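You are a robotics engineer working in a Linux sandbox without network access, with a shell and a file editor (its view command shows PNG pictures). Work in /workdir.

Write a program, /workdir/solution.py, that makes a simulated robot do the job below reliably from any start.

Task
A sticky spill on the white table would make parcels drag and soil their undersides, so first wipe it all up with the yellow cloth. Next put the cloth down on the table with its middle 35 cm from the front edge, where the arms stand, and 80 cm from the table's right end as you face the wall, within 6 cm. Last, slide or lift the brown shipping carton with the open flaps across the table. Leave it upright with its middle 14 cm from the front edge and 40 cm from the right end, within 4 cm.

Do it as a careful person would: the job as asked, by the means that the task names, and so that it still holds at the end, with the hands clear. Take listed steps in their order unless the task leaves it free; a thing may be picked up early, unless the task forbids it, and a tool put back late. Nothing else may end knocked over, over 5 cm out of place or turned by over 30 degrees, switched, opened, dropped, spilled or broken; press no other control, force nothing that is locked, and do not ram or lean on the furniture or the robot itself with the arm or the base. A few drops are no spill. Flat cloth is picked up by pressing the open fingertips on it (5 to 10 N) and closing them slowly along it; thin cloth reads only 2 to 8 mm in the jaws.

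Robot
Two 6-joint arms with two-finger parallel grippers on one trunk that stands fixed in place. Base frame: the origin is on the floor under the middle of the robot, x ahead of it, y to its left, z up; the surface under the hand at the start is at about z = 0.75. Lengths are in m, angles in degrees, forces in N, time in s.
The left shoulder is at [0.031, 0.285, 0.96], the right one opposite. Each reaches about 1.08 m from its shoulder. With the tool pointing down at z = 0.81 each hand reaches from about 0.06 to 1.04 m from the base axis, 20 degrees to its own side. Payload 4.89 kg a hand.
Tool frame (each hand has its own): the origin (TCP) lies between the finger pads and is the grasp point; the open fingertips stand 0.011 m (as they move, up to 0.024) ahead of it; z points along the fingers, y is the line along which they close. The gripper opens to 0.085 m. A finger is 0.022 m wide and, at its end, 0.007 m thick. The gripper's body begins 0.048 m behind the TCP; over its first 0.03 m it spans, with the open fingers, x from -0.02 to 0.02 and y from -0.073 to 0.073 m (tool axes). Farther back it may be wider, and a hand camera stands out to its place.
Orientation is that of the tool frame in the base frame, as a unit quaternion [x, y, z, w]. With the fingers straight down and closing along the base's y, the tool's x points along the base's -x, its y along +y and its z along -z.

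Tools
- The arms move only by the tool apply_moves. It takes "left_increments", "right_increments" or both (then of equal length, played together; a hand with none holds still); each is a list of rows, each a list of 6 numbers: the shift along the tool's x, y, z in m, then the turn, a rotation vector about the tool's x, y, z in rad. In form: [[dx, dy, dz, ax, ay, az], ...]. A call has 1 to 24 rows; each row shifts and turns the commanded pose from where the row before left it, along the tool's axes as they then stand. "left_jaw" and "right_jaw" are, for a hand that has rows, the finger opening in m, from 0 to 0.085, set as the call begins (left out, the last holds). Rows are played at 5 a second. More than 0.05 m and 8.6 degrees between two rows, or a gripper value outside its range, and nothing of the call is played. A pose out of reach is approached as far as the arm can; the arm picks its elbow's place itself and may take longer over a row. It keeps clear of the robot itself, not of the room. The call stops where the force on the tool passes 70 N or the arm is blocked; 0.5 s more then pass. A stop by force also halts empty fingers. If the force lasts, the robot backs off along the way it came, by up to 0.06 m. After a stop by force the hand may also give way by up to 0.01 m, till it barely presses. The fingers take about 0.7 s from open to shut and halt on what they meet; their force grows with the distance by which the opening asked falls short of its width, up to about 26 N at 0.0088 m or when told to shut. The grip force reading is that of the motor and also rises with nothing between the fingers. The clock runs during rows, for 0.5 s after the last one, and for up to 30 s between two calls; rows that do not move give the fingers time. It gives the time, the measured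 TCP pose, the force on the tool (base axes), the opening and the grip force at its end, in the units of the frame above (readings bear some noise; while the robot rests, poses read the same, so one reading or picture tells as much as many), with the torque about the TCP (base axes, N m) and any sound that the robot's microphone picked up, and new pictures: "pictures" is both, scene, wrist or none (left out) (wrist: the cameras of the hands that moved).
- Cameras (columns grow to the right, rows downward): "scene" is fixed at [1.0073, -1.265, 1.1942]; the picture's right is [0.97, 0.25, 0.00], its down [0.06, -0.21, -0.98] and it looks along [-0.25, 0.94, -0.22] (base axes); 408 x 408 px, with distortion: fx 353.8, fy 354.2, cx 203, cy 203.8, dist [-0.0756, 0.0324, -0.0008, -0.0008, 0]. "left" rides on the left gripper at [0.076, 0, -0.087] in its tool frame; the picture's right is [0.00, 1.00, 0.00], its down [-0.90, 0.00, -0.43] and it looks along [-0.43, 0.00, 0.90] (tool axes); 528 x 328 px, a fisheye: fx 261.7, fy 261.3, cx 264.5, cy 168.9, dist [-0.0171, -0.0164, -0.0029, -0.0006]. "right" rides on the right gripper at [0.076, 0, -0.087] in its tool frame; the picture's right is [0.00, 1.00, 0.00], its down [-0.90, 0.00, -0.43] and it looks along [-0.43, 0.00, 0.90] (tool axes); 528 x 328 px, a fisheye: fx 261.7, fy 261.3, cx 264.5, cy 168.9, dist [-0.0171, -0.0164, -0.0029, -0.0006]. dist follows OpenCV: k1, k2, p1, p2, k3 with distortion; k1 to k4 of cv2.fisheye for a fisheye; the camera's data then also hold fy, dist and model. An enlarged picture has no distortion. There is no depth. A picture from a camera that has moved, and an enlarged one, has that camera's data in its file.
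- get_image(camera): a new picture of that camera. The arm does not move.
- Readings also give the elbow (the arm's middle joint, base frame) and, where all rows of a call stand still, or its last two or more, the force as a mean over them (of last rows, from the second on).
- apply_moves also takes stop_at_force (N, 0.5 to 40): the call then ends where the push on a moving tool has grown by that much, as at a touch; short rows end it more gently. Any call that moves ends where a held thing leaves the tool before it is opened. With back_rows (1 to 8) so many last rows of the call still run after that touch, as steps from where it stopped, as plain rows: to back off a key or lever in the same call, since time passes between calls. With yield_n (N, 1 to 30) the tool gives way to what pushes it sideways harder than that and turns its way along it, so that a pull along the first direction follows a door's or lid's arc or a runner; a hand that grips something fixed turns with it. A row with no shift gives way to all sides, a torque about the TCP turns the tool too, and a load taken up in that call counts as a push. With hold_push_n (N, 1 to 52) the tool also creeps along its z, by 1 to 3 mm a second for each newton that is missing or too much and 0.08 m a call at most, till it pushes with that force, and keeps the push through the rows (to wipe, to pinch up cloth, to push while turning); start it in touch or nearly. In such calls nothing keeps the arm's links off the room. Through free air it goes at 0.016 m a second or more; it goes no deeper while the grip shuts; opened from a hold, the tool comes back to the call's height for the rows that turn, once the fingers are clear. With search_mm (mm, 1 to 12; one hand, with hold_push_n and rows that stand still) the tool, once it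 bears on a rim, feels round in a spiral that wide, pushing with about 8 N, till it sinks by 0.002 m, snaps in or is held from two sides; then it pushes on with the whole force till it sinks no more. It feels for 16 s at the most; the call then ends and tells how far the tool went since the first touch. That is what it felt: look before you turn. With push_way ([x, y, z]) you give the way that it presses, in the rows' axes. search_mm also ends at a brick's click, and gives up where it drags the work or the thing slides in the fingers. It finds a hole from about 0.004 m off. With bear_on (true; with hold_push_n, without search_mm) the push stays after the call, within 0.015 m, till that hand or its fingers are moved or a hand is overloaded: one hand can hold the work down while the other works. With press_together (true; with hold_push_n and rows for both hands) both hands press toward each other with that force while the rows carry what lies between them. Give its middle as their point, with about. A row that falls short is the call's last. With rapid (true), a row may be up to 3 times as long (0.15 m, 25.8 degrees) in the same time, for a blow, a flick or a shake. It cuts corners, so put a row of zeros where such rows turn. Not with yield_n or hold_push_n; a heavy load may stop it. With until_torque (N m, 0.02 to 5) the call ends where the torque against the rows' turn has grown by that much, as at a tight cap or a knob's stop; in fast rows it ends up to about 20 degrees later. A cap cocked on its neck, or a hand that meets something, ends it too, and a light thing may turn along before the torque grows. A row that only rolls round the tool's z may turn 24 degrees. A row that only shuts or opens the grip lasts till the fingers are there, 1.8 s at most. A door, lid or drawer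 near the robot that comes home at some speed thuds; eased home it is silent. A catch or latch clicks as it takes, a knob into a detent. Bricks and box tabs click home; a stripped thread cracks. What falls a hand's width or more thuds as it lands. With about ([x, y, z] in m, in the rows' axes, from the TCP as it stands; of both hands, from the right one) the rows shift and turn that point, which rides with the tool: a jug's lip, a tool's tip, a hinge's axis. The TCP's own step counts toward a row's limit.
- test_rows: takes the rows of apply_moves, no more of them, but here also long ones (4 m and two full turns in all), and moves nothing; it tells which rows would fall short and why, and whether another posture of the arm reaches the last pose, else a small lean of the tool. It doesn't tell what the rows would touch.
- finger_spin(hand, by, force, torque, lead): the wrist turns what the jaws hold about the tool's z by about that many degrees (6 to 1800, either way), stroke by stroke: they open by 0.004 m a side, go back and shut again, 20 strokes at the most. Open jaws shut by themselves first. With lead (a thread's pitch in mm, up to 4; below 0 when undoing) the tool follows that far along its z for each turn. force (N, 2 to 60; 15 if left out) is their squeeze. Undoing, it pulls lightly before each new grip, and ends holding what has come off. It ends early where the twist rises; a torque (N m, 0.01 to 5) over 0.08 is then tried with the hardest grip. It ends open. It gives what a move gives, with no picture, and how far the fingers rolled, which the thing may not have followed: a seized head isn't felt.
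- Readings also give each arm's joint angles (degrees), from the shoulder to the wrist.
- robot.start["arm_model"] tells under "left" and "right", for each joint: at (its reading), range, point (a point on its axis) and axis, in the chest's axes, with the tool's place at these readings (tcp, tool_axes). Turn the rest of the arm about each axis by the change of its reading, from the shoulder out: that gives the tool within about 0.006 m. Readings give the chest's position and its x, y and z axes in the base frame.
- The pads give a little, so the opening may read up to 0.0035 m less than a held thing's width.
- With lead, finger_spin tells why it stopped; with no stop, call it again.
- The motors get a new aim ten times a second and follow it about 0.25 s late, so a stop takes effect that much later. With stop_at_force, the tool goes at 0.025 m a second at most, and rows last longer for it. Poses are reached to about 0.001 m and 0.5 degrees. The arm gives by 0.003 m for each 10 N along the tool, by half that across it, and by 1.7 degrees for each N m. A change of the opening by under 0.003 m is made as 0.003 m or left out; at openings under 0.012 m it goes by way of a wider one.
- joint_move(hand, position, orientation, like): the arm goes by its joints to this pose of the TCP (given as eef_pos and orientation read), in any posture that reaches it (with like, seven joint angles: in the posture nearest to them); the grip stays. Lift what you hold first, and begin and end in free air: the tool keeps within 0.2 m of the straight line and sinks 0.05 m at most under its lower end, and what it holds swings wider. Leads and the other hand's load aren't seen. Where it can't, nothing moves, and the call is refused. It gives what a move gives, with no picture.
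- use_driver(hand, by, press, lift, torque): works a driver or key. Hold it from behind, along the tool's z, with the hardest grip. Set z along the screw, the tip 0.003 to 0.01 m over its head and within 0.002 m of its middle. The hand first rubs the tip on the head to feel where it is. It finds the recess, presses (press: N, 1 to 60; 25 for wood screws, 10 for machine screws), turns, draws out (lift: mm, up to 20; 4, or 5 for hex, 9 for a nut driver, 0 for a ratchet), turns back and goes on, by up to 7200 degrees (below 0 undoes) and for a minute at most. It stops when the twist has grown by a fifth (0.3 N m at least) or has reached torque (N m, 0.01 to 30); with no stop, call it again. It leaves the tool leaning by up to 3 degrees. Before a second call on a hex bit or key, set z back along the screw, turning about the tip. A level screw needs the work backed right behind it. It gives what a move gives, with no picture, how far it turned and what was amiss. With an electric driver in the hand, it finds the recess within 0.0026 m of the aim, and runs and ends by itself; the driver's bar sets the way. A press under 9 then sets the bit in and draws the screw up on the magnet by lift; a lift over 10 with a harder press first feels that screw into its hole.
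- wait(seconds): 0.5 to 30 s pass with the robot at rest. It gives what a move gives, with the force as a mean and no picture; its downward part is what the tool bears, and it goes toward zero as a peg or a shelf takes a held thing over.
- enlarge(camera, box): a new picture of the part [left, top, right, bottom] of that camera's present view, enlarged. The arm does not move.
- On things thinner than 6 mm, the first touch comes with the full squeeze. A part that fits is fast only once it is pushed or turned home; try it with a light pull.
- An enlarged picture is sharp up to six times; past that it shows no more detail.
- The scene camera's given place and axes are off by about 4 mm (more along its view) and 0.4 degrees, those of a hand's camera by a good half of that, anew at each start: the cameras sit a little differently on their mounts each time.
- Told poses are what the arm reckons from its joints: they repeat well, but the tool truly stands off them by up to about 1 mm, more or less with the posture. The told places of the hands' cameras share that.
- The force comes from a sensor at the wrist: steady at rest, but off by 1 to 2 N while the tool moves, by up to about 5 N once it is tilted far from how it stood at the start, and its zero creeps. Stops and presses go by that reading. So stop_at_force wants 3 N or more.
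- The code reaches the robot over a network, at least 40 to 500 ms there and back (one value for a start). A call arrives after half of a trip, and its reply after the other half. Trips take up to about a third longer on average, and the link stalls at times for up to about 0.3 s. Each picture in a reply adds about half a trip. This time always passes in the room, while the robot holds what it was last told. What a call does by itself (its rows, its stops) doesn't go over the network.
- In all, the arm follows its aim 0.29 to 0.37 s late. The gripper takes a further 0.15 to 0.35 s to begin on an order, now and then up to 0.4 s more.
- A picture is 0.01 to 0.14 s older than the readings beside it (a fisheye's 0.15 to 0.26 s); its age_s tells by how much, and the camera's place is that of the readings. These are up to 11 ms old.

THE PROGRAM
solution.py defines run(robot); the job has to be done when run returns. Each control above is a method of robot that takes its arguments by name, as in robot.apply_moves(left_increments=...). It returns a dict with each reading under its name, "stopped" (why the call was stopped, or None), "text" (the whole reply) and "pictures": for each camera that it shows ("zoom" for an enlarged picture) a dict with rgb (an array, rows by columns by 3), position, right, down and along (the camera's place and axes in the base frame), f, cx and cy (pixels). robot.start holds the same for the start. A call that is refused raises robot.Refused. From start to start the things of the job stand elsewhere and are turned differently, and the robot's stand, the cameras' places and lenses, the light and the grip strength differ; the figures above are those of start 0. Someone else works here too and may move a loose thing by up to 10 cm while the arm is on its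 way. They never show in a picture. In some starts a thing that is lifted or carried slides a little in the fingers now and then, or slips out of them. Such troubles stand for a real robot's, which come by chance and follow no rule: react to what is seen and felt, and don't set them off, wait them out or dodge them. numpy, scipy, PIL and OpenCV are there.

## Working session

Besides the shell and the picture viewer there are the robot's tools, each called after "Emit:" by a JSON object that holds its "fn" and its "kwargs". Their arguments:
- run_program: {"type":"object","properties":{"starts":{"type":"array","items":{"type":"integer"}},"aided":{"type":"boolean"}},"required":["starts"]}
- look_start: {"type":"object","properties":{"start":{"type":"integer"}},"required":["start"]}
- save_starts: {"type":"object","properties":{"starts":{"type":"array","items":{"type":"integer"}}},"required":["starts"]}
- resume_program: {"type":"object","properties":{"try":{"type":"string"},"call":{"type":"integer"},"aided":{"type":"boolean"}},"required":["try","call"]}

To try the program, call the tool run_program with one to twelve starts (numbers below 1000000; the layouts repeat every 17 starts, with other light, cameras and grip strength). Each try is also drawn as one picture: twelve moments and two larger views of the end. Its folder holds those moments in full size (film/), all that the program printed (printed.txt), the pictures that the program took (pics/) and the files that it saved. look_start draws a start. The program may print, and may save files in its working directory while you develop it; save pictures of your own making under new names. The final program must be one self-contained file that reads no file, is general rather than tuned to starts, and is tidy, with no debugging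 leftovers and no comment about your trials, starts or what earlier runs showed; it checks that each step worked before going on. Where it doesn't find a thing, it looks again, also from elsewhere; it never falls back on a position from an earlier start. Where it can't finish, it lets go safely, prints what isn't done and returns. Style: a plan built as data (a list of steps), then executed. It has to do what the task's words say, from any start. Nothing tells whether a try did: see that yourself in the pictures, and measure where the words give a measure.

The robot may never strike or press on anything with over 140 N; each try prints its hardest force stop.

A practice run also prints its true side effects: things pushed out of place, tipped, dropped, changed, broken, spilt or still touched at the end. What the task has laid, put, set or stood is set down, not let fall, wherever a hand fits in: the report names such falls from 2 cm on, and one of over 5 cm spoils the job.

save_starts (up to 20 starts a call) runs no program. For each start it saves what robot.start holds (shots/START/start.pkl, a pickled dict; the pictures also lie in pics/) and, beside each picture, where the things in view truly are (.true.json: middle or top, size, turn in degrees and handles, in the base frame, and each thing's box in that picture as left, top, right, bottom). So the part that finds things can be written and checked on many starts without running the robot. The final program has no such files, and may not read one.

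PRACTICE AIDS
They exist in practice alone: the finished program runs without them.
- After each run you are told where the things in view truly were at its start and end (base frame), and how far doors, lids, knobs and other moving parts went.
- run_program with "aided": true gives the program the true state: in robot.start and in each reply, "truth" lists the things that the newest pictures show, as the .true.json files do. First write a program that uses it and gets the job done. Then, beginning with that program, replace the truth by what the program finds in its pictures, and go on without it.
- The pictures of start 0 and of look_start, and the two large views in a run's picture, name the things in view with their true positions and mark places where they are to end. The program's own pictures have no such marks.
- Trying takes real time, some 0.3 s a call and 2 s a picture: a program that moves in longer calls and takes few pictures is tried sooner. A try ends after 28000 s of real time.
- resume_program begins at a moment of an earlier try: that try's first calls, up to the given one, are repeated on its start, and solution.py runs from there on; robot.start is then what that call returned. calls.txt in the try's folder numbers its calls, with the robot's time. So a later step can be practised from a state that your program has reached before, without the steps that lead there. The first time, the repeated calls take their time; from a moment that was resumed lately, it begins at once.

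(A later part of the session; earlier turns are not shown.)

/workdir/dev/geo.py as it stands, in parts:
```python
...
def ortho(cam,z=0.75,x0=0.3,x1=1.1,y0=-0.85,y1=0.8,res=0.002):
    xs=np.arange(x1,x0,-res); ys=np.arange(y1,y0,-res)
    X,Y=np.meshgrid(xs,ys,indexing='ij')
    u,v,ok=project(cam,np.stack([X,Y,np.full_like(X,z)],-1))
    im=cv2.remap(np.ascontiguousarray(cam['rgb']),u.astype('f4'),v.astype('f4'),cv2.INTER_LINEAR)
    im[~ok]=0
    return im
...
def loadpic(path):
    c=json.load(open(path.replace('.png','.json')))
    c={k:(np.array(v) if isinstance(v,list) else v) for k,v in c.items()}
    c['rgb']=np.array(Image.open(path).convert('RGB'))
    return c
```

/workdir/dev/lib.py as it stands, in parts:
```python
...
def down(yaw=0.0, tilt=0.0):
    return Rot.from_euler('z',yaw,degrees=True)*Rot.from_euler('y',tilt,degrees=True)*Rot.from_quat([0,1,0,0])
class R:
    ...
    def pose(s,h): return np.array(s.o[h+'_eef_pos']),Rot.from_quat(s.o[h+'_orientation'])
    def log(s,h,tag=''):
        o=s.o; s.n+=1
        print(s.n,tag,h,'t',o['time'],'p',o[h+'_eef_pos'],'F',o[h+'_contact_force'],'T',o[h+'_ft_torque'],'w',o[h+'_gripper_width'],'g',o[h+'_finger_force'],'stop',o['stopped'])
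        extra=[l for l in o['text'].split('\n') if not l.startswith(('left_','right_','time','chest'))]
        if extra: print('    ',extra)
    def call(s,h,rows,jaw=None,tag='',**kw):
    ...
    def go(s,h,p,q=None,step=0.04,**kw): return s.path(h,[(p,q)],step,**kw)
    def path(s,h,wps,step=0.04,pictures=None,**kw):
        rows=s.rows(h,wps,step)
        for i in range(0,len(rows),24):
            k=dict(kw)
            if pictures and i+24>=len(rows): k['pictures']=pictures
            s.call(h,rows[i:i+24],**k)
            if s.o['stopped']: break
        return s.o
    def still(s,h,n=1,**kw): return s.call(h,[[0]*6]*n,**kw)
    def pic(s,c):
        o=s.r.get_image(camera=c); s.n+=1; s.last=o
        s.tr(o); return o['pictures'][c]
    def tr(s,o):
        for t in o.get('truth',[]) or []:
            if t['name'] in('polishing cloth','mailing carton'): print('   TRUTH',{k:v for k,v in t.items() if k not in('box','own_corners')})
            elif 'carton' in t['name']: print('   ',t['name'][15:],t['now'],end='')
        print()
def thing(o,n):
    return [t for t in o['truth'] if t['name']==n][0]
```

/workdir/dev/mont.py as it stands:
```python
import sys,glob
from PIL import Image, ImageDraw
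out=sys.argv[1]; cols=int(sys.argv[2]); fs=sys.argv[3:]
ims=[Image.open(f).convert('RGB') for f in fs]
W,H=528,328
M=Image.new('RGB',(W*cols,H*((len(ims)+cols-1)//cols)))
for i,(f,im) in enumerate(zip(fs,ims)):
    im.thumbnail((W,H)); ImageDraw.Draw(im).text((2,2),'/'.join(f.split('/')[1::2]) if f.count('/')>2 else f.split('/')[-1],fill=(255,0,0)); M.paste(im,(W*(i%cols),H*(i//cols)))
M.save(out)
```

View /workdir/dev/o.png

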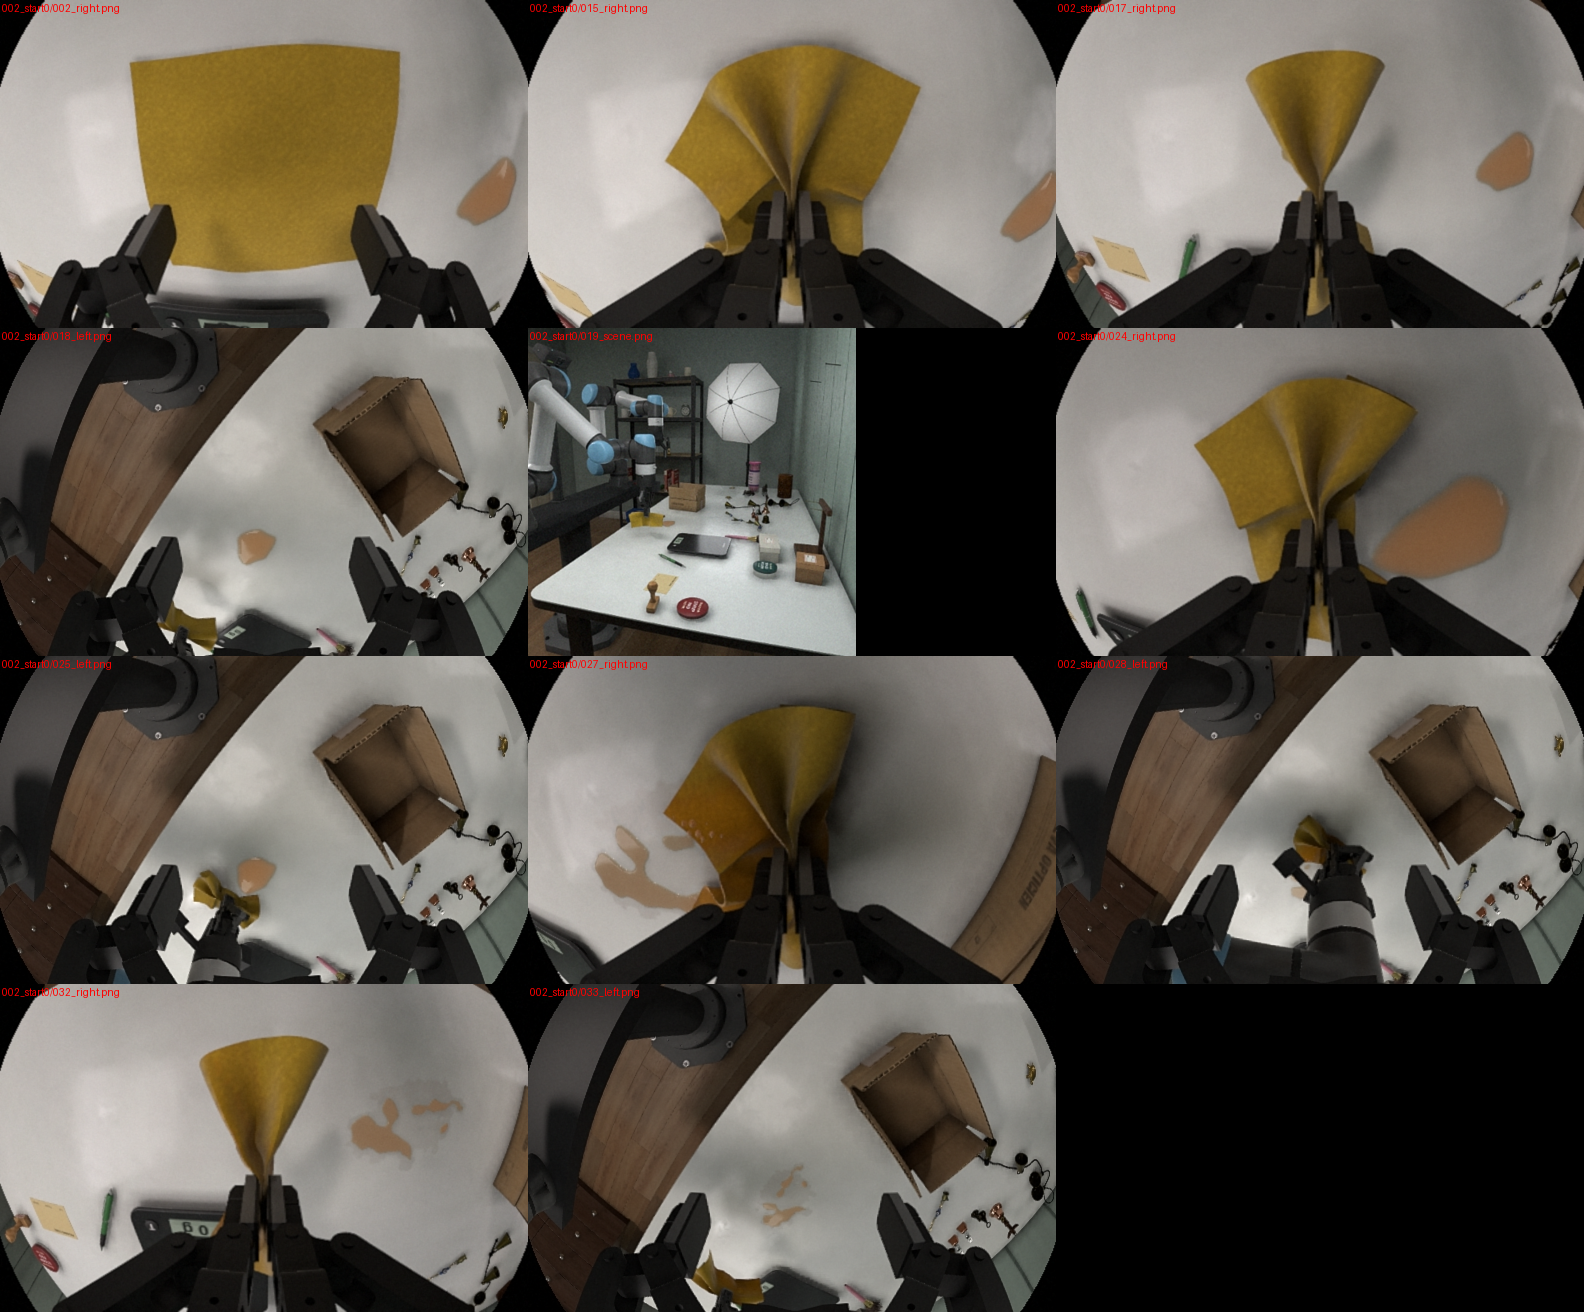

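```bash
cd /workdir; tail -8 runs/002_start0/calls.txt | cut -c1-150; sed -i 's/if extra: print/extra=[l for l in extra if "joints allow" not in l]\n        if extra: print/' dev/lib.py; sed -i "s/^        s.tr(o); return/        return/" dev/lib.py; cat > dev/e2.py <<'E'
def run(robot):
    r=R(robot)
    for k in range(4):
        r.go('right',[0.53,-0.11,0.80],down())
        r.go('right',[0.53,-0.11,0.745],down(),step=0.005,stop_at_force=4)
        z=r.pose('right')[0][2]
        w=[]
        for i,x in enumerate((0.53,0.55,0.57,0.59)):
            ys=(-0.11,0.02) if i%2==0 else (0.02,-0.11)
            w+=[([x,ys[0],z],None),([x,ys[1],z],None)]
        r.path('right',w[1:],step=0.015,hold_push_n=8)
        p=r.pose('right')[0]
        r.go('right',[p[0],p[1],0.85],down())
        r.go('right',[0.59,-0.15,0.85],down())
        r.pic('right'); r.pic('left')
E
cat dev/lib.py dev/e2.py > solution.py
```

```text
20 35.1 s get_image
21 39.1 s apply_moves
22 39.2 s get_image
23 39.6 s get_image
24 41.1 s apply_moves
25 43.5 s apply_moves
26 43.7 s get_image
27 44.0 s get_image
```

Emit:
{"fn": "resume_program", "kwargs": {"try": "002_start0", "call": 25}}

```text
start 0: the program ran to its end; ended at 112 s after 32 calls; force stops 0; side effects: polish cloth is still touched; picture: runs/003_start0/film.png
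truly, at the start (base frame, m): polishing cloth middle [0.553, -0.253, 0.751], its own corners [[0.475, -0.179, 0.751], [0.481, -0.326, 0.753], [0.628, -0.324, 0.753], [0.622, -0.177, 0.751]], 100% lying open; white table top top [0.93, 0.27, 0.75], turned -90.0 degrees; mailing carton middle [0.587, 0.227, 0.781], turned -9.0 degrees; table front strip top [0.525, 0.05, 0.75], turned -90.0 degrees; mailing carton front flap middle [0.577, 0.162, 0.848], turned to 6.0 degrees (shut -90.0, open 60.0); mailing carton left flap middle [0.502, 0.24, 0.843], turned to 7.0 degrees (shut -90.0, open 60.0); mailing carton back flap middle [0.597, 0.29, 0.848], turned to 4.0 degrees (shut -90.0, open 60.0); mailing carton right flap middle [0.671, 0.214, 0.843], turned to 5.0 degrees (shut -90.0, open 60.0); postal scale tare button middle [0.694, -0.335, 0.769], slid to -0.0 (shut 0.0, open 0.002); postal scale middle [0.78, -0.28, 0.759], turned -90.0 degrees; pen middle [0.715, -0.425, 0.755], turned -30.0 degrees; packing card middle [0.73, -0.56, 0.75], turned -93.0 degrees; tiny chain bell middle [0.825, 0.167, 0.756], turned to 0.0 degrees (shut 0.0, open 360.0)
truly, at the end (base frame, m): polishing cloth middle [0.594, -0.144, 0.814], its own corners [[0.579, -0.113, 0.787], [0.541, -0.16, 0.779], [0.646, -0.145, 0.784], [0.607, -0.12, 0.785]], 26% lying open; white table top top [0.93, 0.27, 0.75], turned -90.0 degrees; mailing carton middle [0.587, 0.227, 0.781], turned -9.0 degrees; table front strip top [0.525, 0.05, 0.75], turned -90.0 degrees; postal scale tare button middle [0.694, -0.335, 0.769], slid to -0.0 (shut 0.0, open 0.002); mailing carton front flap middle [0.577, 0.162, 0.848], turned to 6.0 degrees (shut -90.0, open 60.0); mailing carton left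 flap middle [0.502, 0.24, 0.843], turned to 7.0 degrees (shut -90.0, open 60.0); postal scale middle [0.78, -0.28, 0.759], turned -90.0 degrees; mailing carton back flap middle [0.597, 0.29, 0.848], turned to 4.0 degrees (shut -90.0, open 60.0); pen middle [0.715, -0.425, 0.755], turned -30.0 degrees; mailing carton right flap middle [0.671, 0.214, 0.843], turned to 5.0 degrees (shut -90.0, open 60.0); makeup brush middle [0.94, -0.17, 0.766], turned -10.0 degrees; tiny chain bell middle [0.825, 0.167, 0.756], turned to 0.0 degrees (shut 0.0, open 360.0); medium chain bell middle [0.95, 0.047, 0.757], turned to -1.3 degrees (shut 0.0, open 360.0); bead chain middle [0.992, -0.027, 0.758], turned -90.0 degrees; large chain bell middle [0.983, 0.024, 0.759], turned to 0.3 degrees (shut 0.0, open 360.0)
truly, parts that move: mailing carton front flap turns from -90 (shut) to 60 (open) degrees: 6 at the start, 6 to 6 on the way, 6 at the end; mailing carton left flap turns from -90 (shut) to 60 (open) degrees: 7 at the start, 7 to 7 on the way, 7 at the end; mailing carton back flap turns from -90 (shut) to 60 (open) degrees: 4 at the start, 4 to 4 on the way, 4 at the end; mailing carton right flap turns from -90 (shut) to 60 (open) degrees: 5 at the start, 5 to 5 on the way, 5 at the end; postal scale tare button slides from 0 (shut) to 2 (open) mm: -0 at the start, -0 to -0 on the way, -0 at the end; tiny chain bell turns from 0 (shut) to 360 (open) degrees: 0 at the start, 0 to 0 on the way, 0 at the end; small chain bell turns from 0 (shut) to 360 (open) degrees: -0.2 at the start, -0.2 to -0.2 on the way, -0.2 at the end; medium chain bell turns from 0 (shut) to 360 (open) degrees: -1.3 at the start, -1.3 to -1.3 on the way, -1.3 at the end
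the commanded pose now lies on the row's line, as far along as the tool got"]
11  right t 70.1 p [0.571, -0.0822, 0.7757] F [1.0, -3.3, 8.3] T [0.02, 0.12, 0.03] w 0.0031 g 9.6 stop None
12  right t 74.6 p [0.5902, -0.1082, 0.7759] F [-0.1, 2.3, 8.2] T [0.05, -0.02, 0.0] w 0.0031 g 8.8 stop None
13  right t 75.9 p [0.5906, -0.1092, 0.8463] F [-0.1, 0.3, -0.7] T [-0.04, -0.02, 0.0] w 0.0031 g 9.5 stop None
14  right t 77.2 p [0.5903, -0.1506, 0.8499] F [0.5, 0.3, -0.3] T [-0.05, 0.08, 0.0] w 0.0031 g 8.8 stop None
17  right t 79.2 p [0.5301, -0.1096, 0.8] F [0.5, -0.1, 1.0] T [0.04, 0.07, 0.02] w 0.0031 g 8.7 stop None
18  right t 81.5 p [0.5308, -0.1094, 0.7768] F [-1.2, -0.2, 2.1] T [0.02, -0.06, 0.01] w 0.0031 g 9.9 stop stopped in row 8 (right hand): the force on the tool changed by as much as was asked; the commanded pose now lies on the row's line, as far along as the tool got
     ["stopped in row 8 (right hand): the force on the tool changed by as much as was asked; the commanded pose now lies on the row's line, as far along as the tool got"]
19  right t 87.2 p [0.5699, -0.082, 0.7763] F [-0.1, -2.5, 7.3] T [0.0, 0.02, 0.03] w 0.0031 g 8.6 stop None
20  right t 91.7 p [0.5895, -0.1083, 0.7763] F [-0.3, 1.9, 7.3] T [0.1, 0.04, 0.0] w 0.0031 g 8.9 stop None
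21  right t 93.0 p [0.5892, -0.1094, 0.8461] F [-0.4, 0.7, -0.9] T [-0.1, -0.06, -0.02] w 0.0031 g 9.0 stop None
22  right t 94.3 p [0.59, -0.1498, 0.8504] F [0.0, 0.0, 0.0] T [-0.01, 0.02, 0.03] w 0.0031 g 9.2 stop None
25  right t 96.4 p [0.5302, -0.1099, 0.7999] F [-0.5, -0.3, 0.4] T [0.06, -0.07, 0.01] w 0.0031 g 8.5 stop None
26  right t 98.5 p [0.5308, -0.1098, 0.7773] F [-0.2, 0.0, 2.2] T [-0.01, 0.03, 0.02] w 0.0031 g 8.7 stop stopped in row 7 (right hand): the force on the tool changed by as much as was asked; the commanded pose now lies on the row's line, as far along as the tool got
     ["stopped in row 7 (right hand): the force on the tool changed by as much as was asked; the commanded pose now lies on the row's line, as far along as the tool got"]
27  right t 104.2 p [0.5703, -0.0822, 0.7765] F [-0.2, -2.4, 9.1] T [-0.02, 0.05, 0.02] w 0.0031 g 9.1 stop None
28  right t 108.7 p [0.5901, -0.1085, 0.7766] F [0.1, 2.1, 8.5] T [0.08, 0.13, 0.0] w 0.0031 g 8.5 stop None
29  right t 110.0 p [0.5898, -0.1098, 0.8468] F [0.1, 0.2, -0.1] T [-0.03, 0.03, -0.01] w 0.0031 g 9.3 stop None
30  right t 111.3 p [0.5898, -0.1499, 0.8505] F [0.2, 0.0, -0.2] T [0.0, 0.03, 0.01] w 0.0031 g 9.5 stop None
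```

```bash
cd /workdir; python3 dev/mont.py dev/o.png 2 $(ls runs/003_start0/pics/*.png | grep -v 000_ | head -8)
```

```text
(no output)
```

View /workdir/dev/o.png

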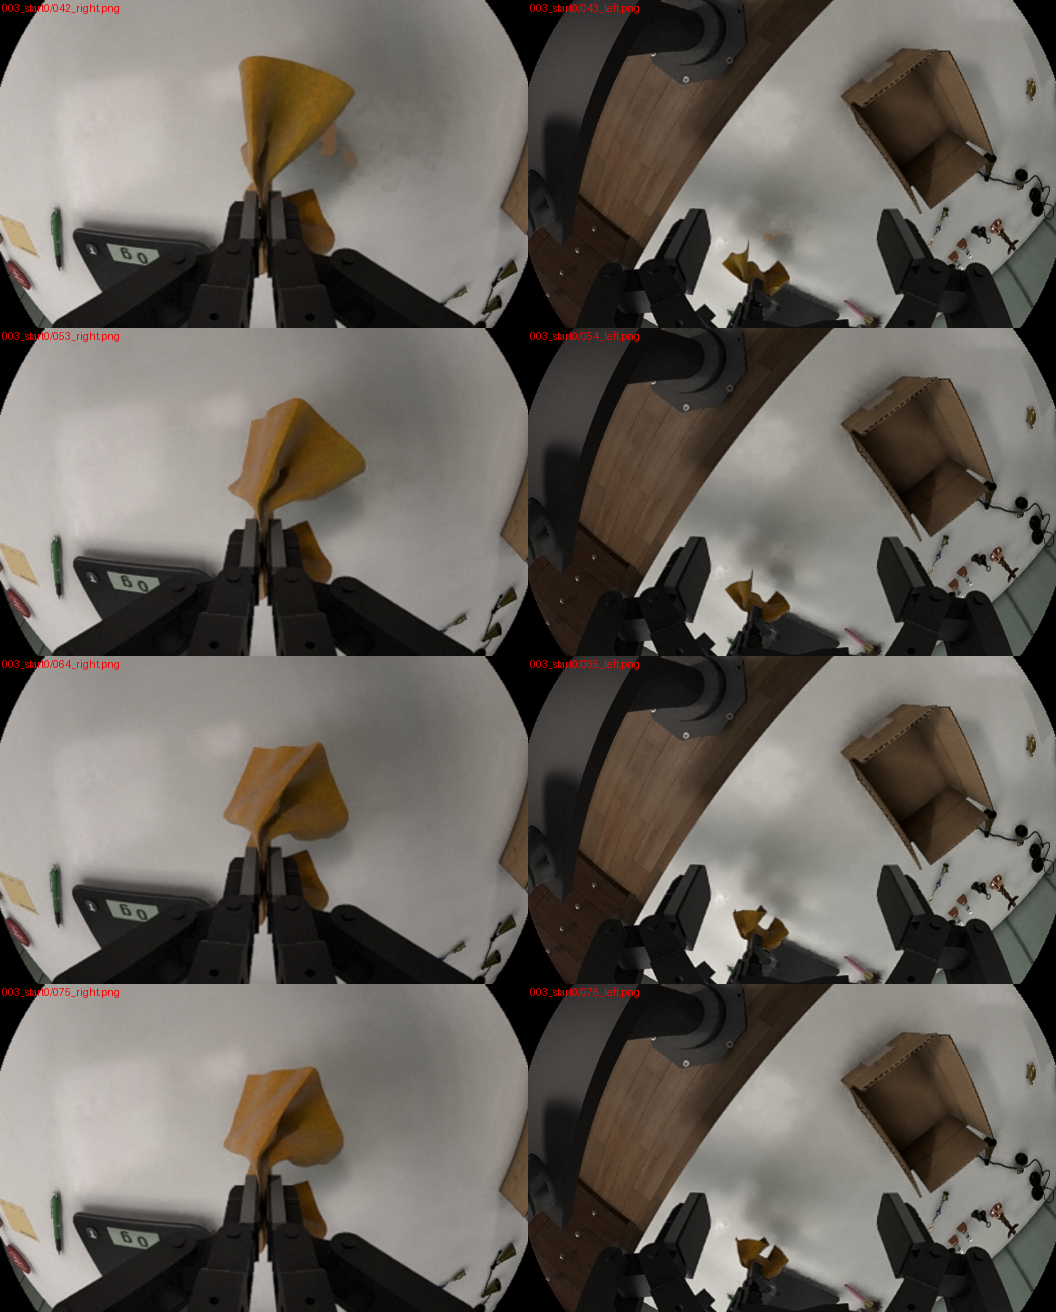

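```bash
cd /workdir; cat > dev/e3.py <<'E'
def show(r,c):
    o=r.r.get_image(camera=c); r.tr(o)
def run(robot):
    r=R(robot)
    t=thing(robot.start,'mailing carton'); c=np.array(t['centre'][:2]); yaw=t['yaw']
    r.go('right',[0.5,-0.55,1.05],down(30))
    ex=np.array([np.cos(np.radians(yaw)),np.sin(np.radians(yaw))]); ey=np.array([-ex[1],ex[0]])
    g=c+ey*0.063
    r.go('left',[*g,0.95],down(yaw),pictures='wrist')
    r.go('left',[*g,0.836],down(yaw),step=0.02)
    show(r,'left')
    r.go('left',[*g,0.828],down(yaw),step=0.002,stop_at_force=3)
    show(r,'left')
    r.go('left',[*g,0.833],down(yaw))
    for w in (0.04,0.02,0.008,0.0):
        r.still('left',3,jaw=w)
    show(r,'left')
    r.go('left',[*g,0.848],down(yaw),step=0.005)
    r.still('left',4)
    show(r,'left'); show(r,'scene')
    r.go('left',[0.53,0.1,0.848],down(-30),step=0.015)
    show(r,'left'); show(r,'scene')
    r.go('left',[0.53,0.1,0.82],down(-30),step=0.003,stop_at_force=3)
    show(r,'left')
    for w in (0.02,0.05,0.085):
        r.still('left',3,jaw=w)
    r.go('left',[0.53,0.1,1.0],down(-30))
    show(r,'left')
E
cat dev/lib.py dev/e3.py > solution.py
```

```text
(no output)
```

Emit:
{"fn": "run_program", "kwargs": {"starts": [0], "aided": true}}

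```text
start 0: the program ran to its end; ended at 36 s after 26 calls; force stops 0; side effects: none; picture: runs/004_start0/film.png
truly, at the start (base frame, m): polishing cloth middle [0.553, -0.253, 0.751], its own corners [[0.475, -0.179, 0.751], [0.481, -0.326, 0.753], [0.628, -0.324, 0.753], [0.622, -0.177, 0.751]], 100% lying open; white table top top [0.93, 0.27, 0.75], turned -90.0 degrees; mailing carton middle [0.587, 0.227, 0.781], turned -9.0 degrees; table front strip top [0.525, 0.05, 0.75], turned -90.0 degrees; mailing carton front flap middle [0.577, 0.162, 0.848], turned to 6.0 degrees (shut -90.0, open 60.0); mailing carton left flap middle [0.502, 0.24, 0.843], turned to 7.0 degrees (shut -90.0, open 60.0); mailing carton back flap middle [0.597, 0.29, 0.848], turned to 4.0 degrees (shut -90.0, open 60.0); mailing carton right flap middle [0.671, 0.214, 0.843], turned to 5.0 degrees (shut -90.0, open 60.0); postal scale tare button middle [0.694, -0.335, 0.769], slid to -0.0 (shut 0.0, open 0.002); postal scale middle [0.78, -0.28, 0.759], turned -90.0 degrees; pen middle [0.715, -0.425, 0.755], turned -30.0 degrees; packing card middle [0.73, -0.56, 0.75], turned -93.0 degrees; tiny chain bell middle [0.825, 0.167, 0.756], turned to 0.0 degrees (shut 0.0, open 360.0)
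truly, at the end (base frame, m): polishing cloth middle [0.553, -0.253, 0.751], its own corners [[0.475, -0.179, 0.751], [0.481, -0.326, 0.753], [0.628, -0.324, 0.753], [0.622, -0.177, 0.751]], 100% lying open; white table top top [0.93, 0.27, 0.75], turned -90.0 degrees; mailing carton middle [0.498, 0.048, 0.781], turned -30.0 degrees; table front strip top [0.525, 0.05, 0.75], turned -90.0 degrees; mailing carton back flap middle [0.529, 0.101, 0.848], turned to -0.3 degrees (shut -90.0, open 60.0); mailing carton right flap middle [0.571, 0.005, 0.843], turned to 5.0 degrees (shut -90.0, open 60.0); mailing carton left flap middle [0.424, 0.091, 0.843], turned to 7.0 degrees (shut -90.0, open 60.0); mailing carton front flap middle [0.465, -0.009, 0.848], turned to 6.2 degrees (shut -90.0, open 60.0); packing card middle [0.73, -0.56, 0.75], turned -93.0 degrees; pen middle [0.715, -0.425, 0.755], turned -30.0 degrees; fragile stamp middle [0.75, -0.675, 0.786], turned -82.0 degrees; postal scale tare button middle [0.694, -0.335, 0.769], slid to -0.0 (shut 0.0, open 0.002); tiny string bell middle [0.813, 0.304, 0.761], turned to 0.1 degrees (shut 0.0, open 360.0); small chain bell middle [0.876, 0.069, 0.756], turned to -0.2 degrees (shut 0.0, open 360.0)
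truly, parts that move: mailing carton front flap turns from -90 (shut) to 60 (open) degrees: 6 at the start, 6 to 6.2 on the way, 6.2 at the end; mailing carton left flap turns from -90 (shut) to 60 (open) degrees: 7 at the start, 7 to 7 on the way, 7 at the end; mailing carton back flap turns from -90 (shut) to 60 (open) degrees: 4 at the start, -0.8 to 4.2 on the way, -0.3 at the end; mailing carton right flap turns from -90 (shut) to 60 (open) degrees: 5 at the start, 5 to 5 on the way, 5 at the end; postal scale tare button slides from 0 (shut) to 2 (open) mm: -0 at the start, -0 to -0 on the way, -0 at the end; tiny chain bell turns from 0 (shut) to 360 (open) degrees: 0 at the start, 0 to 0 on the way, 0 at the end; tiny string bell turns from 0 (shut) to 360 (open) degrees: 0.1 at the start, 0.1 to 0.1 on the way, 0.1 at the end; small string bell turns from 0 (shut) to 360 (open) degrees: -3 at the start, -3 to -3 on the way, -3 at the end
], [0.475, -0.179, 0.751], [0.481, -0.326, 0.753]], 'top_z': 0.753, 'lies_open': 1.0}
   TRUTH {'name': 'mailing carton', 'centre': [0.498, 0.048, 0.781], 'size': [0.168, 0.128, 0.062], 'yaw': -30.0, 'tilt': 0, 'foot_top_z': [0.75, 0.813]}
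    back flap 0.1    right flap 5.0    left flap 7.0    front flap 6.2
   TRUTH {'name': 'polishing cloth', 'centre': [0.553, -0.253, 0.751], 'corners': [[0.628, -0.324, 0.753], [0.622, -0.177, 0.751], [0.475, -0.179, 0.751], [0.481, -0.326, 0.753]], 'top_z': 0.753, 'lies_open': 1.0}
   TRUTH {'name': 'mailing carton', 'centre': [0.498, 0.048, 0.781], 'size': [0.168, 0.128, 0.062], 'yaw': -30.0, 'tilt': 0, 'foot_top_z': [0.75, 0.813]}
    back flap 0.1    right flap 5.0    left flap 7.0    front flap 6.2
13  left t 27.5 p [0.5293, 0.1005, 0.8464] F [0.1, 0.0, 0.9] T [0.04, 0.18, 0.04] w 0.0029 g 20.8 stop stopped in row 3 (left hand): the force on the tool changed by as much as was asked; the commanded pose now lies on the row's line, as far along as the tool got
     ["stopped in row 3 (left hand): the force on the tool changed by as much as was asked; the commanded pose now lies on the row's line, as far along as the tool got"]
   TRUTH {'name': 'polishing cloth', 'centre': [0.553, -0.253, 0.751], 'corners': [[0.628, -0.324, 0.753], [0.622, -0.177, 0.751], [0.475, -0.179, 0.751], [0.481, -0.326, 0.753]], 'top_z': 0.753, 'lies_open': 1.0}
   TRUTH {'name': 'mailing carton', 'centre': [0.498, 0.048, 0.781], 'size': [0.168, 0.128, 0.062], 'yaw': -30.0, 'tilt': 0, 'foot_top_z': [0.75, 0.812]}
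    back flap -0.3    right flap 5.0    left flap 7.0    front flap 6.2
14  left t 29.7 p [0.5293, 0.1006, 0.8464] F [-0.1, 0.2, -0.2] T [-0.03, -0.01, 0.01] w 0.02 g 0.1 stop None
15  left t 32.0 p [0.5293, 0.1006, 0.8464] F [0.1, -0.1, -0.2] T [0.01, 0.01, 0.01] w 0.0499 g 0.1 stop None
16  left t 34.1 p [0.5293, 0.1006, 0.8464] F [0.2, 0.3, -0.2] T [-0.04, 0.03, 0.0] w 0.0848 g 0.0 stop None
17  left t 35.8 p [0.5296, 0.0999, 0.9998] F [0.3, 0.3, -0.7] T [-0.05, 0.04, -0.01] w 0.0848 g 0.1 stop None
   TRUTH {'name': 'polishing cloth', 'centre': [0.553, -0.253, 0.751], 'corners': [[0.628, -0.324, 0.753], [0.622, -0.177, 0.751], [0.475, -0.179, 0.751], [0.481, -0.326, 0.753]], 'top_z': 0.753, 'lies_open': 1.0}
   TRUTH {'name': 'mailing carton', 'centre': [0.498, 0.048, 0.781], 'size': [0.168, 0.128, 0.062], 'yaw': -30.0, 'tilt': 0, 'foot_top_z': [0.75, 0.812]}
    back flap -0.3    right flap 5.0    left flap 7.0    front flap 6.2
```

```bash
cd /workdir; grep -v -e "polishing" -e '\["stopped' runs/004_start0/printed.txt | cut -c1-170 | head -32; python3 dev/mont.py dev/o.png 3 $(ls runs/004_start0/pics/*.png | grep -v 000_ | head -6)
```

```text
1  right t 2.4 p [0.4999, -0.5502, 1.0497] F [-0.4, 0.2, 0.5] T [-0.03, -0.04, 0.01] w 0.0853 g 0.0 stop None
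2  left t 4.3 p [0.5968, 0.2896, 0.95] F [0.5, 0.0, 0.1] T [0.01, 0.07, 0.0] w 0.0853 g 0.1 stop None
3  left t 6.5 p [0.5959, 0.2894, 0.8358] F [-0.1, 0.4, -0.2] T [-0.06, -0.01, 0.0] w 0.0853 g 0.1 stop None
   TRUTH {'name': 'mailing carton', 'centre': [0.587, 0.227, 0.781], 'size': [0.168, 0.128, 0.062], 'yaw': -9.0, 'tilt': 0, 'foot_top_z': [0.75, 0.812]}
    back flap 4.0    left flap 7.0    right flap 5.0    front flap 6.0
4  left t 8.5 p [0.597, 0.2898, 0.8294] F [-0.5, 0.4, 2.4] T [-0.03, 0.03, -0.01] w 0.0853 g 0.1 stop None
   TRUTH {'name': 'mailing carton', 'centre': [0.587, 0.227, 0.781], 'size': [0.168, 0.128, 0.062], 'yaw': -9.0, 'tilt': 0, 'foot_top_z': [0.75, 0.812]}
    back flap 4.2    right flap 5.0    left flap 7.0    front flap 6.0
5  left t 9.8 p [0.5971, 0.2888, 0.8318] F [-0.2, 0.4, 0.1] T [-0.03, -0.02, -0.01] w 0.0853 g 0.0 stop None
6  left t 12.1 p [0.5971, 0.2888, 0.8319] F [-0.2, 0.4, 0.1] T [-0.04, -0.02, 0.01] w 0.04 g 0.1 stop None
7  left t 14.0 p [0.5971, 0.2888, 0.8319] F [-0.4, 0.4, -0.1] T [-0.05, -0.06, 0.01] w 0.02 g 0.0 stop None
8  left t 15.7 p [0.5971, 0.2888, 0.8319] F [-0.3, 0.8, -0.2] T [-0.1, -0.04, 0.01] w 0.0081 g 0.0 stop None
9  left t 17.6 p [0.5971, 0.2888, 0.8319] F [-0.2, 0.6, 0.1] T [-0.07, -0.04, 0.01] w 0.0039 g 22.1 stop None
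   TRUTH {'name': 'mailing carton', 'centre': [0.587, 0.228, 0.781], 'size': [0.168, 0.128, 0.062], 'yaw': -9.0, 'tilt': 0, 'foot_top_z': [0.75, 0.812]}
    back flap -0.8    right flap 5.0    left flap 7.0    front flap 6.0
10  left t 19.6 p [0.5971, 0.2894, 0.8476] F [-0.3, 0.2, -0.6] T [-0.05, -0.06, -0.01] w 0.0029 g 20.6 stop None
11  left t 21.2 p [0.597, 0.2895, 0.8475] F [-0.2, 0.2, -0.5] T [-0.03, -0.05, 0.0] w 0.0029 g 20.9 stop None
   TRUTH {'name': 'mailing carton', 'centre': [0.587, 0.229, 0.782], 'size': [0.168, 0.128, 0.062], 'yaw': -9.0, 'tilt': 1, 'foot_top_z': [0.75, 0.813]}
    back flap 0.7    right flap 5.0    left flap 7.0    front flap 6.0
   TRUTH {'name': 'mailing carton', 'centre': [0.587, 0.229, 0.782], 'size': [0.168, 0.128, 0.062], 'yaw': -9.0, 'tilt': 1, 'foot_top_z': [0.75, 0.813]}
    back flap 0.7    right flap 5.0    left flap 7.0    front flap 6.0
12  left t 25.8 p [0.5292, 0.1004, 0.8474] F [-0.3, 0.4, -0.6] T [-0.02, -0.03, 0.0] w 0.0029 g 20.9 stop None
   TRUTH {'name': 'mailing carton', 'centre': [0.498, 0.048, 0.781], 'size': [0.168, 0.128, 0.062], 'yaw': -30.0, 'tilt': 0, 'foot_top_z': [0.75, 0.813]}
    back flap 0.1    right flap 5.0    left flap 7.0    front flap 6.2
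   TRUTH {'name': 'mailing carton', 'centre': [0.498, 0.048, 0.781], 'size': [0.168, 0.128, 0.062], 'yaw': -30.0, 'tilt': 0, 'foot_top_z': [0.75, 0.813]}
    back flap 0.1    right flap 5.0    left flap 7.0    front flap 6.2
13  left t 27.5 p [0.5293, 0.1005, 0.8464] F [0.1, 0.0, 0.9] T [0.04, 0.18, 0.04] w 0.0029 g 20.8 stop stopped in row 3 (left hand): the force on the tool changed by as m
   TRUTH {'name': 'mailing carton', 'centre': [0.498, 0.048, 0.781], 'size': [0.168, 0.128, 0.062], 'yaw': -30.0, 'tilt': 0, 'foot_top_z': [0.75, 0.812]}
    back flap -0.3    right flap 5.0    left flap 7.0    front flap 6.2
14  left t 29.7 p [0.5293, 0.1006, 0.8464] F [-0.1, 0.2, -0.2] T [-0.03, -0.01, 0.01] w 0.02 g 0.1 stop None
15  left t 32.0 p [0.5293, 0.1006, 0.8464] F [0.1, -0.1, -0.2] T [0.01, 0.01, 0.01] w 0.0499 g 0.1 stop None
16  left t 34.1 p [0.5293, 0.1006, 0.8464] F [0.2, 0.3, -0.2] T [-0.04, 0.03, 0.0] w 0.0848 g 0.0 stop None
```

View /workdir/dev/o.png

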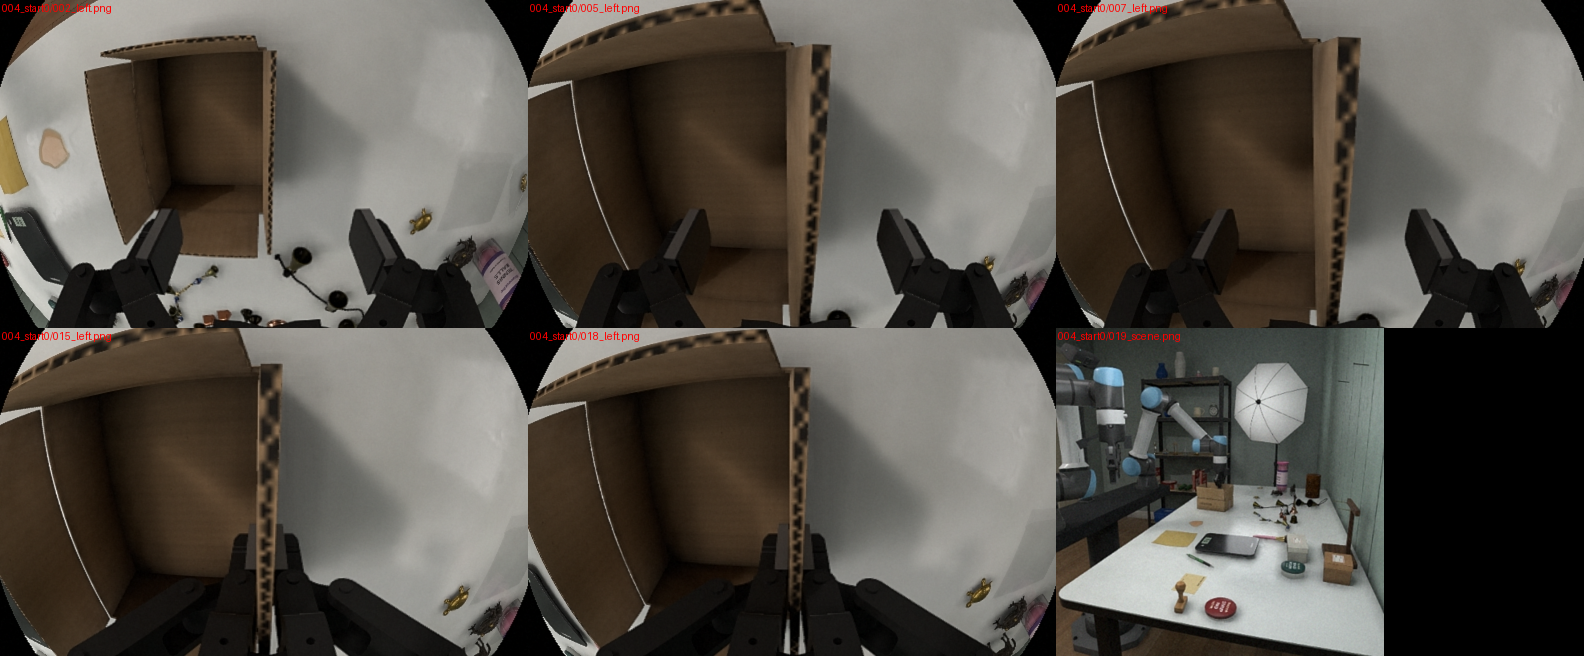

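```bash
cd /workdir; cat > dev/e4.py <<'E'
def look(r):
    p=r.pose('right')[0]
    r.go('right',[p[0],p[1],0.86],down())
    r.go('right',[0.58,-0.21,0.88],down())
    r.pic('right')
    r.go('left',[0.60,-0.04,0.93],down(0,0))
    r.pic('left')
    r.go('left',[0.55,0.25,1.0],down(0,0))
def run(robot):
    r=R(robot)
    o=robot.test_rows(right_increments=[[0,0.1,0,0,0,0],[-0.6,0,0,0,0,0],[0.6,0,0,0,0,3.5]]); print(o)
    o=robot.test_rows(right_increments=[[0,0.1,0,0,0,0]]); print(o)
    r.go('left',[0.55,0.25,1.0],down(0,0))
    for k in range(4):
        r.go('right',[0.535,-0.10,0.80],down())
        r.go('right',[0.535,-0.10,0.745],down(),step=0.005,stop_at_force=4)
        z=r.pose('right')[0][2]
        w=[]
        for i,x in enumerate((0.535,0.55,0.565,0.58,0.595)):
            ys=(-0.10,-0.01) if i%2==0 else (-0.01,-0.10)
            w+=[([x,ys[0],z],None),([x,ys[1],z],None)]
        r.path('right',w[1:],step=0.008,hold_push_n=8)
        look(r)
E
cat dev/lib.py dev/e4.py > solution.py; sed -n 10,17p runs/002_start0/calls.txt
```

```text
10 26.3 s apply_moves
11 26.5 s get_image
12 28.5 s apply_moves
13 28.7 s get_image
14 29.0 s get_image
15 29.3 s get_image
16 31.1 s apply_moves
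17 32.3 s apply_moves
```

Emit:
{"fn": "resume_program", "kwargs": {"try": "002_start0", "call": 12}}

```text
start 0: the program ran to its end; ended at 150 s after 47 calls; force stops 0; side effects: polish cloth is still touched; picture: runs/005_start0/film.png
truly, at the start (base frame, m): polishing cloth middle [0.553, -0.253, 0.751], its own corners [[0.475, -0.179, 0.751], [0.481, -0.326, 0.753], [0.628, -0.324, 0.753], [0.622, -0.177, 0.751]], 100% lying open; white table top top [0.93, 0.27, 0.75], turned -90.0 degrees; mailing carton middle [0.587, 0.227, 0.781], turned -9.0 degrees; table front strip top [0.525, 0.05, 0.75], turned -90.0 degrees; mailing carton front flap middle [0.577, 0.162, 0.848], turned to 6.0 degrees (shut -90.0, open 60.0); mailing carton left flap middle [0.502, 0.24, 0.843], turned to 7.0 degrees (shut -90.0, open 60.0); mailing carton back flap middle [0.597, 0.29, 0.848], turned to 4.0 degrees (shut -90.0, open 60.0); mailing carton right flap middle [0.671, 0.214, 0.843], turned to 5.0 degrees (shut -90.0, open 60.0); postal scale tare button middle [0.694, -0.335, 0.769], slid to -0.0 (shut 0.0, open 0.002); postal scale middle [0.78, -0.28, 0.759], turned -90.0 degrees; pen middle [0.715, -0.425, 0.755], turned -30.0 degrees; packing card middle [0.73, -0.56, 0.75], turned -93.0 degrees; tiny chain bell middle [0.825, 0.167, 0.756], turned to 0.0 degrees (shut 0.0, open 360.0)
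truly, at the end (base frame, m): polishing cloth middle [0.58, -0.208, 0.842], its own corners [[0.543, -0.191, 0.801], [0.54, -0.232, 0.804], [0.628, -0.215, 0.806], [0.607, -0.199, 0.804]], 23% lying open; white table top top [0.93, 0.27, 0.75], turned -90.0 degrees; mailing carton middle [0.587, 0.227, 0.781], turned -9.0 degrees; table front strip top [0.525, 0.05, 0.75], turned -90.0 degrees; mailing carton left flap middle [0.502, 0.24, 0.843], turned to 7.0 degrees (shut -90.0, open 60.0); mailing carton back flap middle [0.597, 0.29, 0.848], turned to 4.0 degrees (shut -90.0, open 60.0); mailing carton front flap middle [0.577, 0.162, 0.848], turned to 6.0 degrees (shut -90.0, open 60.0); mailing carton right flap middle [0.671, 0.214, 0.843], turned to 5.0 degrees (shut -90.0, open 60.0); postal scale tare button middle [0.694, -0.335, 0.769], slid to -0.0 (shut 0.0, open 0.002); postal scale middle [0.78, -0.28, 0.759], turned -90.0 degrees; pen middle [0.715, -0.425, 0.755], turned -30.0 degrees; tiny string bell middle [0.813, 0.304, 0.761], turned to 0.1 degrees (shut 0.0, open 360.0); tiny chain bell middle [0.825, 0.167, 0.756], turned to 0.0 degrees (shut 0.0, open 360.0); packing card middle [0.73, -0.56, 0.75], turned -93.0 degrees; makeup brush middle [0.94, -0.17, 0.766], turned -10.0 degrees; brass turtle middle [0.783, 0.511, 0.757], turned -50.0 degrees
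truly, parts that move: mailing carton front flap turns from -90 (shut) to 60 (open) degrees: 6 at the start, 6 to 6 on the way, 6 at the end; mailing carton left flap turns from -90 (shut) to 60 (open) degrees: 7 at the start, 7 to 7 on the way, 7 at the end; mailing carton back flap turns from -90 (shut) to 60 (open) degrees: 4 at the start, 4 to 4 on the way, 4 at the end; mailing carton right flap turns from -90 (shut) to 60 (open) degrees: 5 at the start, 5 to 5 on the way, 5 at the end; postal scale tare button slides from 0 (shut) to 2 (open) mm: -0 at the start, -0 to -0 on the way, -0 at the end; tiny chain bell turns from 0 (shut) to 360 (open) degrees: 0 at the start, 0 to 0 on the way, 0 at the end; tiny string bell turns from 0 (shut) to 360 (open) degrees: 0.1 at the start, 0.1 to 0.1 on the way, 0.1 at the end; small chain bell turns from 0 (shut) to 360 (open) degrees: -0.2 at the start, -0.2 to -0.2 on the way, -0.2 at the end
766] F [-0.2, -0.3, 3.5] T [0.0, 0.07, 0.02] w 0.0031 g 9.2 stop stopped in row 8 (right hand): the force on the tool changed by as much as was asked; the commanded pose now lies on the row's line, as far along as the tool got
     ["stopped in row 8 (right hand): the force on the tool changed by as much as was asked; the commanded pose now lies on the row's line, as far along as the tool got"]
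26  right t 100.4 p [0.5507, -0.0837, 0.7759] F [-0.8, 2.7, 8.8] T [0.07, -0.1, 0.01] w 0.0031 g 9.1 stop None
27  right t 106.1 p [0.5804, -0.0534, 0.7762] F [0.7, 3.0, 9.9] T [0.0, 0.06, 0.03] w 0.0031 g 9.0 stop None
28  right t 111.0 p [0.5957, -0.0108, 0.7759] F [0.1, -2.7, 9.1] T [-0.07, 0.01, 0.01] w 0.0031 g 9.4 stop None
29  right t 112.5 p [0.5953, -0.01, 0.8565] F [-0.6, 0.4, -0.5] T [-0.03, -0.07, 0.01] w 0.0031 g 9.2 stop None
30  right t 114.6 p [0.5818, -0.2102, 0.8814] F [-0.1, 0.2, -0.2] T [-0.02, 0.0, 0.0] w 0.0031 g 9.3 stop None
32  left t 117.3 p [0.5998, -0.0402, 0.9296] F [-0.5, 1.3, -0.6] T [-0.19, -0.08, 0.0] w 0.0853 g 0.0 stop None
34  left t 120.1 p [0.55, 0.2509, 0.9994] F [0.2, -0.2, 0.2] T [0.04, 0.03, -0.03] w 0.0853 g 0.0 stop None
35  right t 121.8 p [0.5332, -0.1, 0.8001] F [0.2, -0.3, 0.1] T [0.05, 0.0, 0.02] w 0.0031 g 9.0 stop None
36  right t 124.0 p [0.535, -0.1002, 0.7769] F [-1.2, 0.3, 3.4] T [-0.06, -0.1, 0.01] w 0.0031 g 9.2 stop stopped in row 8 (right hand): the force on the tool changed by as much as was asked; the commanded pose now lies on the row's line, as far along as the tool got
     ["stopped in row 8 (right hand): the force on the tool changed by as much as was asked; the commanded pose now lies on the row's line, as far along as the tool got"]
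37  right t 129.7 p [0.5504, -0.0837, 0.7761] F [-0.7, 3.1, 9.6] T [-0.01, -0.08, 0.01] w 0.0031 g 8.9 stop None
38  right t 135.4 p [0.5803, -0.0541, 0.7761] F [-0.2, 2.9, 9.3] T [0.01, -0.06, 0.02] w 0.0031 g 8.8 stop None
39  right t 140.3 p [0.5954, -0.011, 0.7761] F [-0.1, -2.4, 7.6] T [-0.01, -0.04, 0.0] w 0.0031 g 9.1 stop None
40  right t 141.8 p [0.5952, -0.01, 0.857] F [0.2, 0.0, 0.3] T [-0.01, 0.02, -0.02] w 0.0031 g 9.9 stop None
41  right t 143.9 p [0.5791, -0.2104, 0.8786] F [-0.3, 0.4, 0.0] T [-0.05, -0.03, -0.01] w 0.0031 g 9.1 stop None
43  left t 146.7 p [0.5993, -0.0401, 0.9298] F [0.1, 0.8, -0.2] T [-0.14, 0.0, 0.0] w 0.0853 g 0.0 stop None
45  left t 149.6 p [0.5499, 0.2503, 0.9992] F [-0.2, 0.2, 0.1] T [-0.01, -0.04, -0.01] w 0.0853 g 0.0 stop None
```

```bash
cd /workdir; head -2 runs/005_start0/printed.txt | cut -c1-900; cat > dev/o2.py <<'E'
import sys,glob; sys.path.insert(0,'dev')
from geo import *
fs=sys.argv[1:]
ims=[]
for f in fs:
    c=loadpic(f)
    im=ortho(c,x0=0.45,x1=0.68,y0=-0.17,y1=0.07,res=0.0006)
    med=np.median(im[im.sum(2)>0],axis=0)
    im=np.clip((im.astype(float)-med)*3+170,0,255).astype('u1')
    cv2.putText(im,f.split('/')[-1],(2,12),0,0.4,(255,0,0)); ims.append(im)
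while len(ims)%4: ims.append(ims[0]*0)
Image.fromarray(np.vstack([np.hstack(ims[i:i+4]) for i in range(0,len(ims),4)])).save('dev/o.png')
E
python3 dev/o2.py $(ls runs/005_start0/pics/*.png | grep -v 000_ | head -6) runs/002_start0/pics/032_right.png runs/003_start0/pics/042_right.png
```

```text
{'stopped': None, 'text': 'right hand would fall short: row 2, 3 (row 2: joint 3 at its end (1 is at the shoulder); short by 0.22 m and 0.0 degrees; another posture of the arm reaches the last pose)', 'right hand would fall short': 'row 2, 3 (row 2: joint 3 at its end (1 is at the shoulder); short by 0.22 m and 0.0 degrees; another posture of the arm reaches the last pose)', 'pictures': {}}
{'stopped': None, 'text': 'every row is in reach', 'every row is in reach': '', 'pictures': {}}
```

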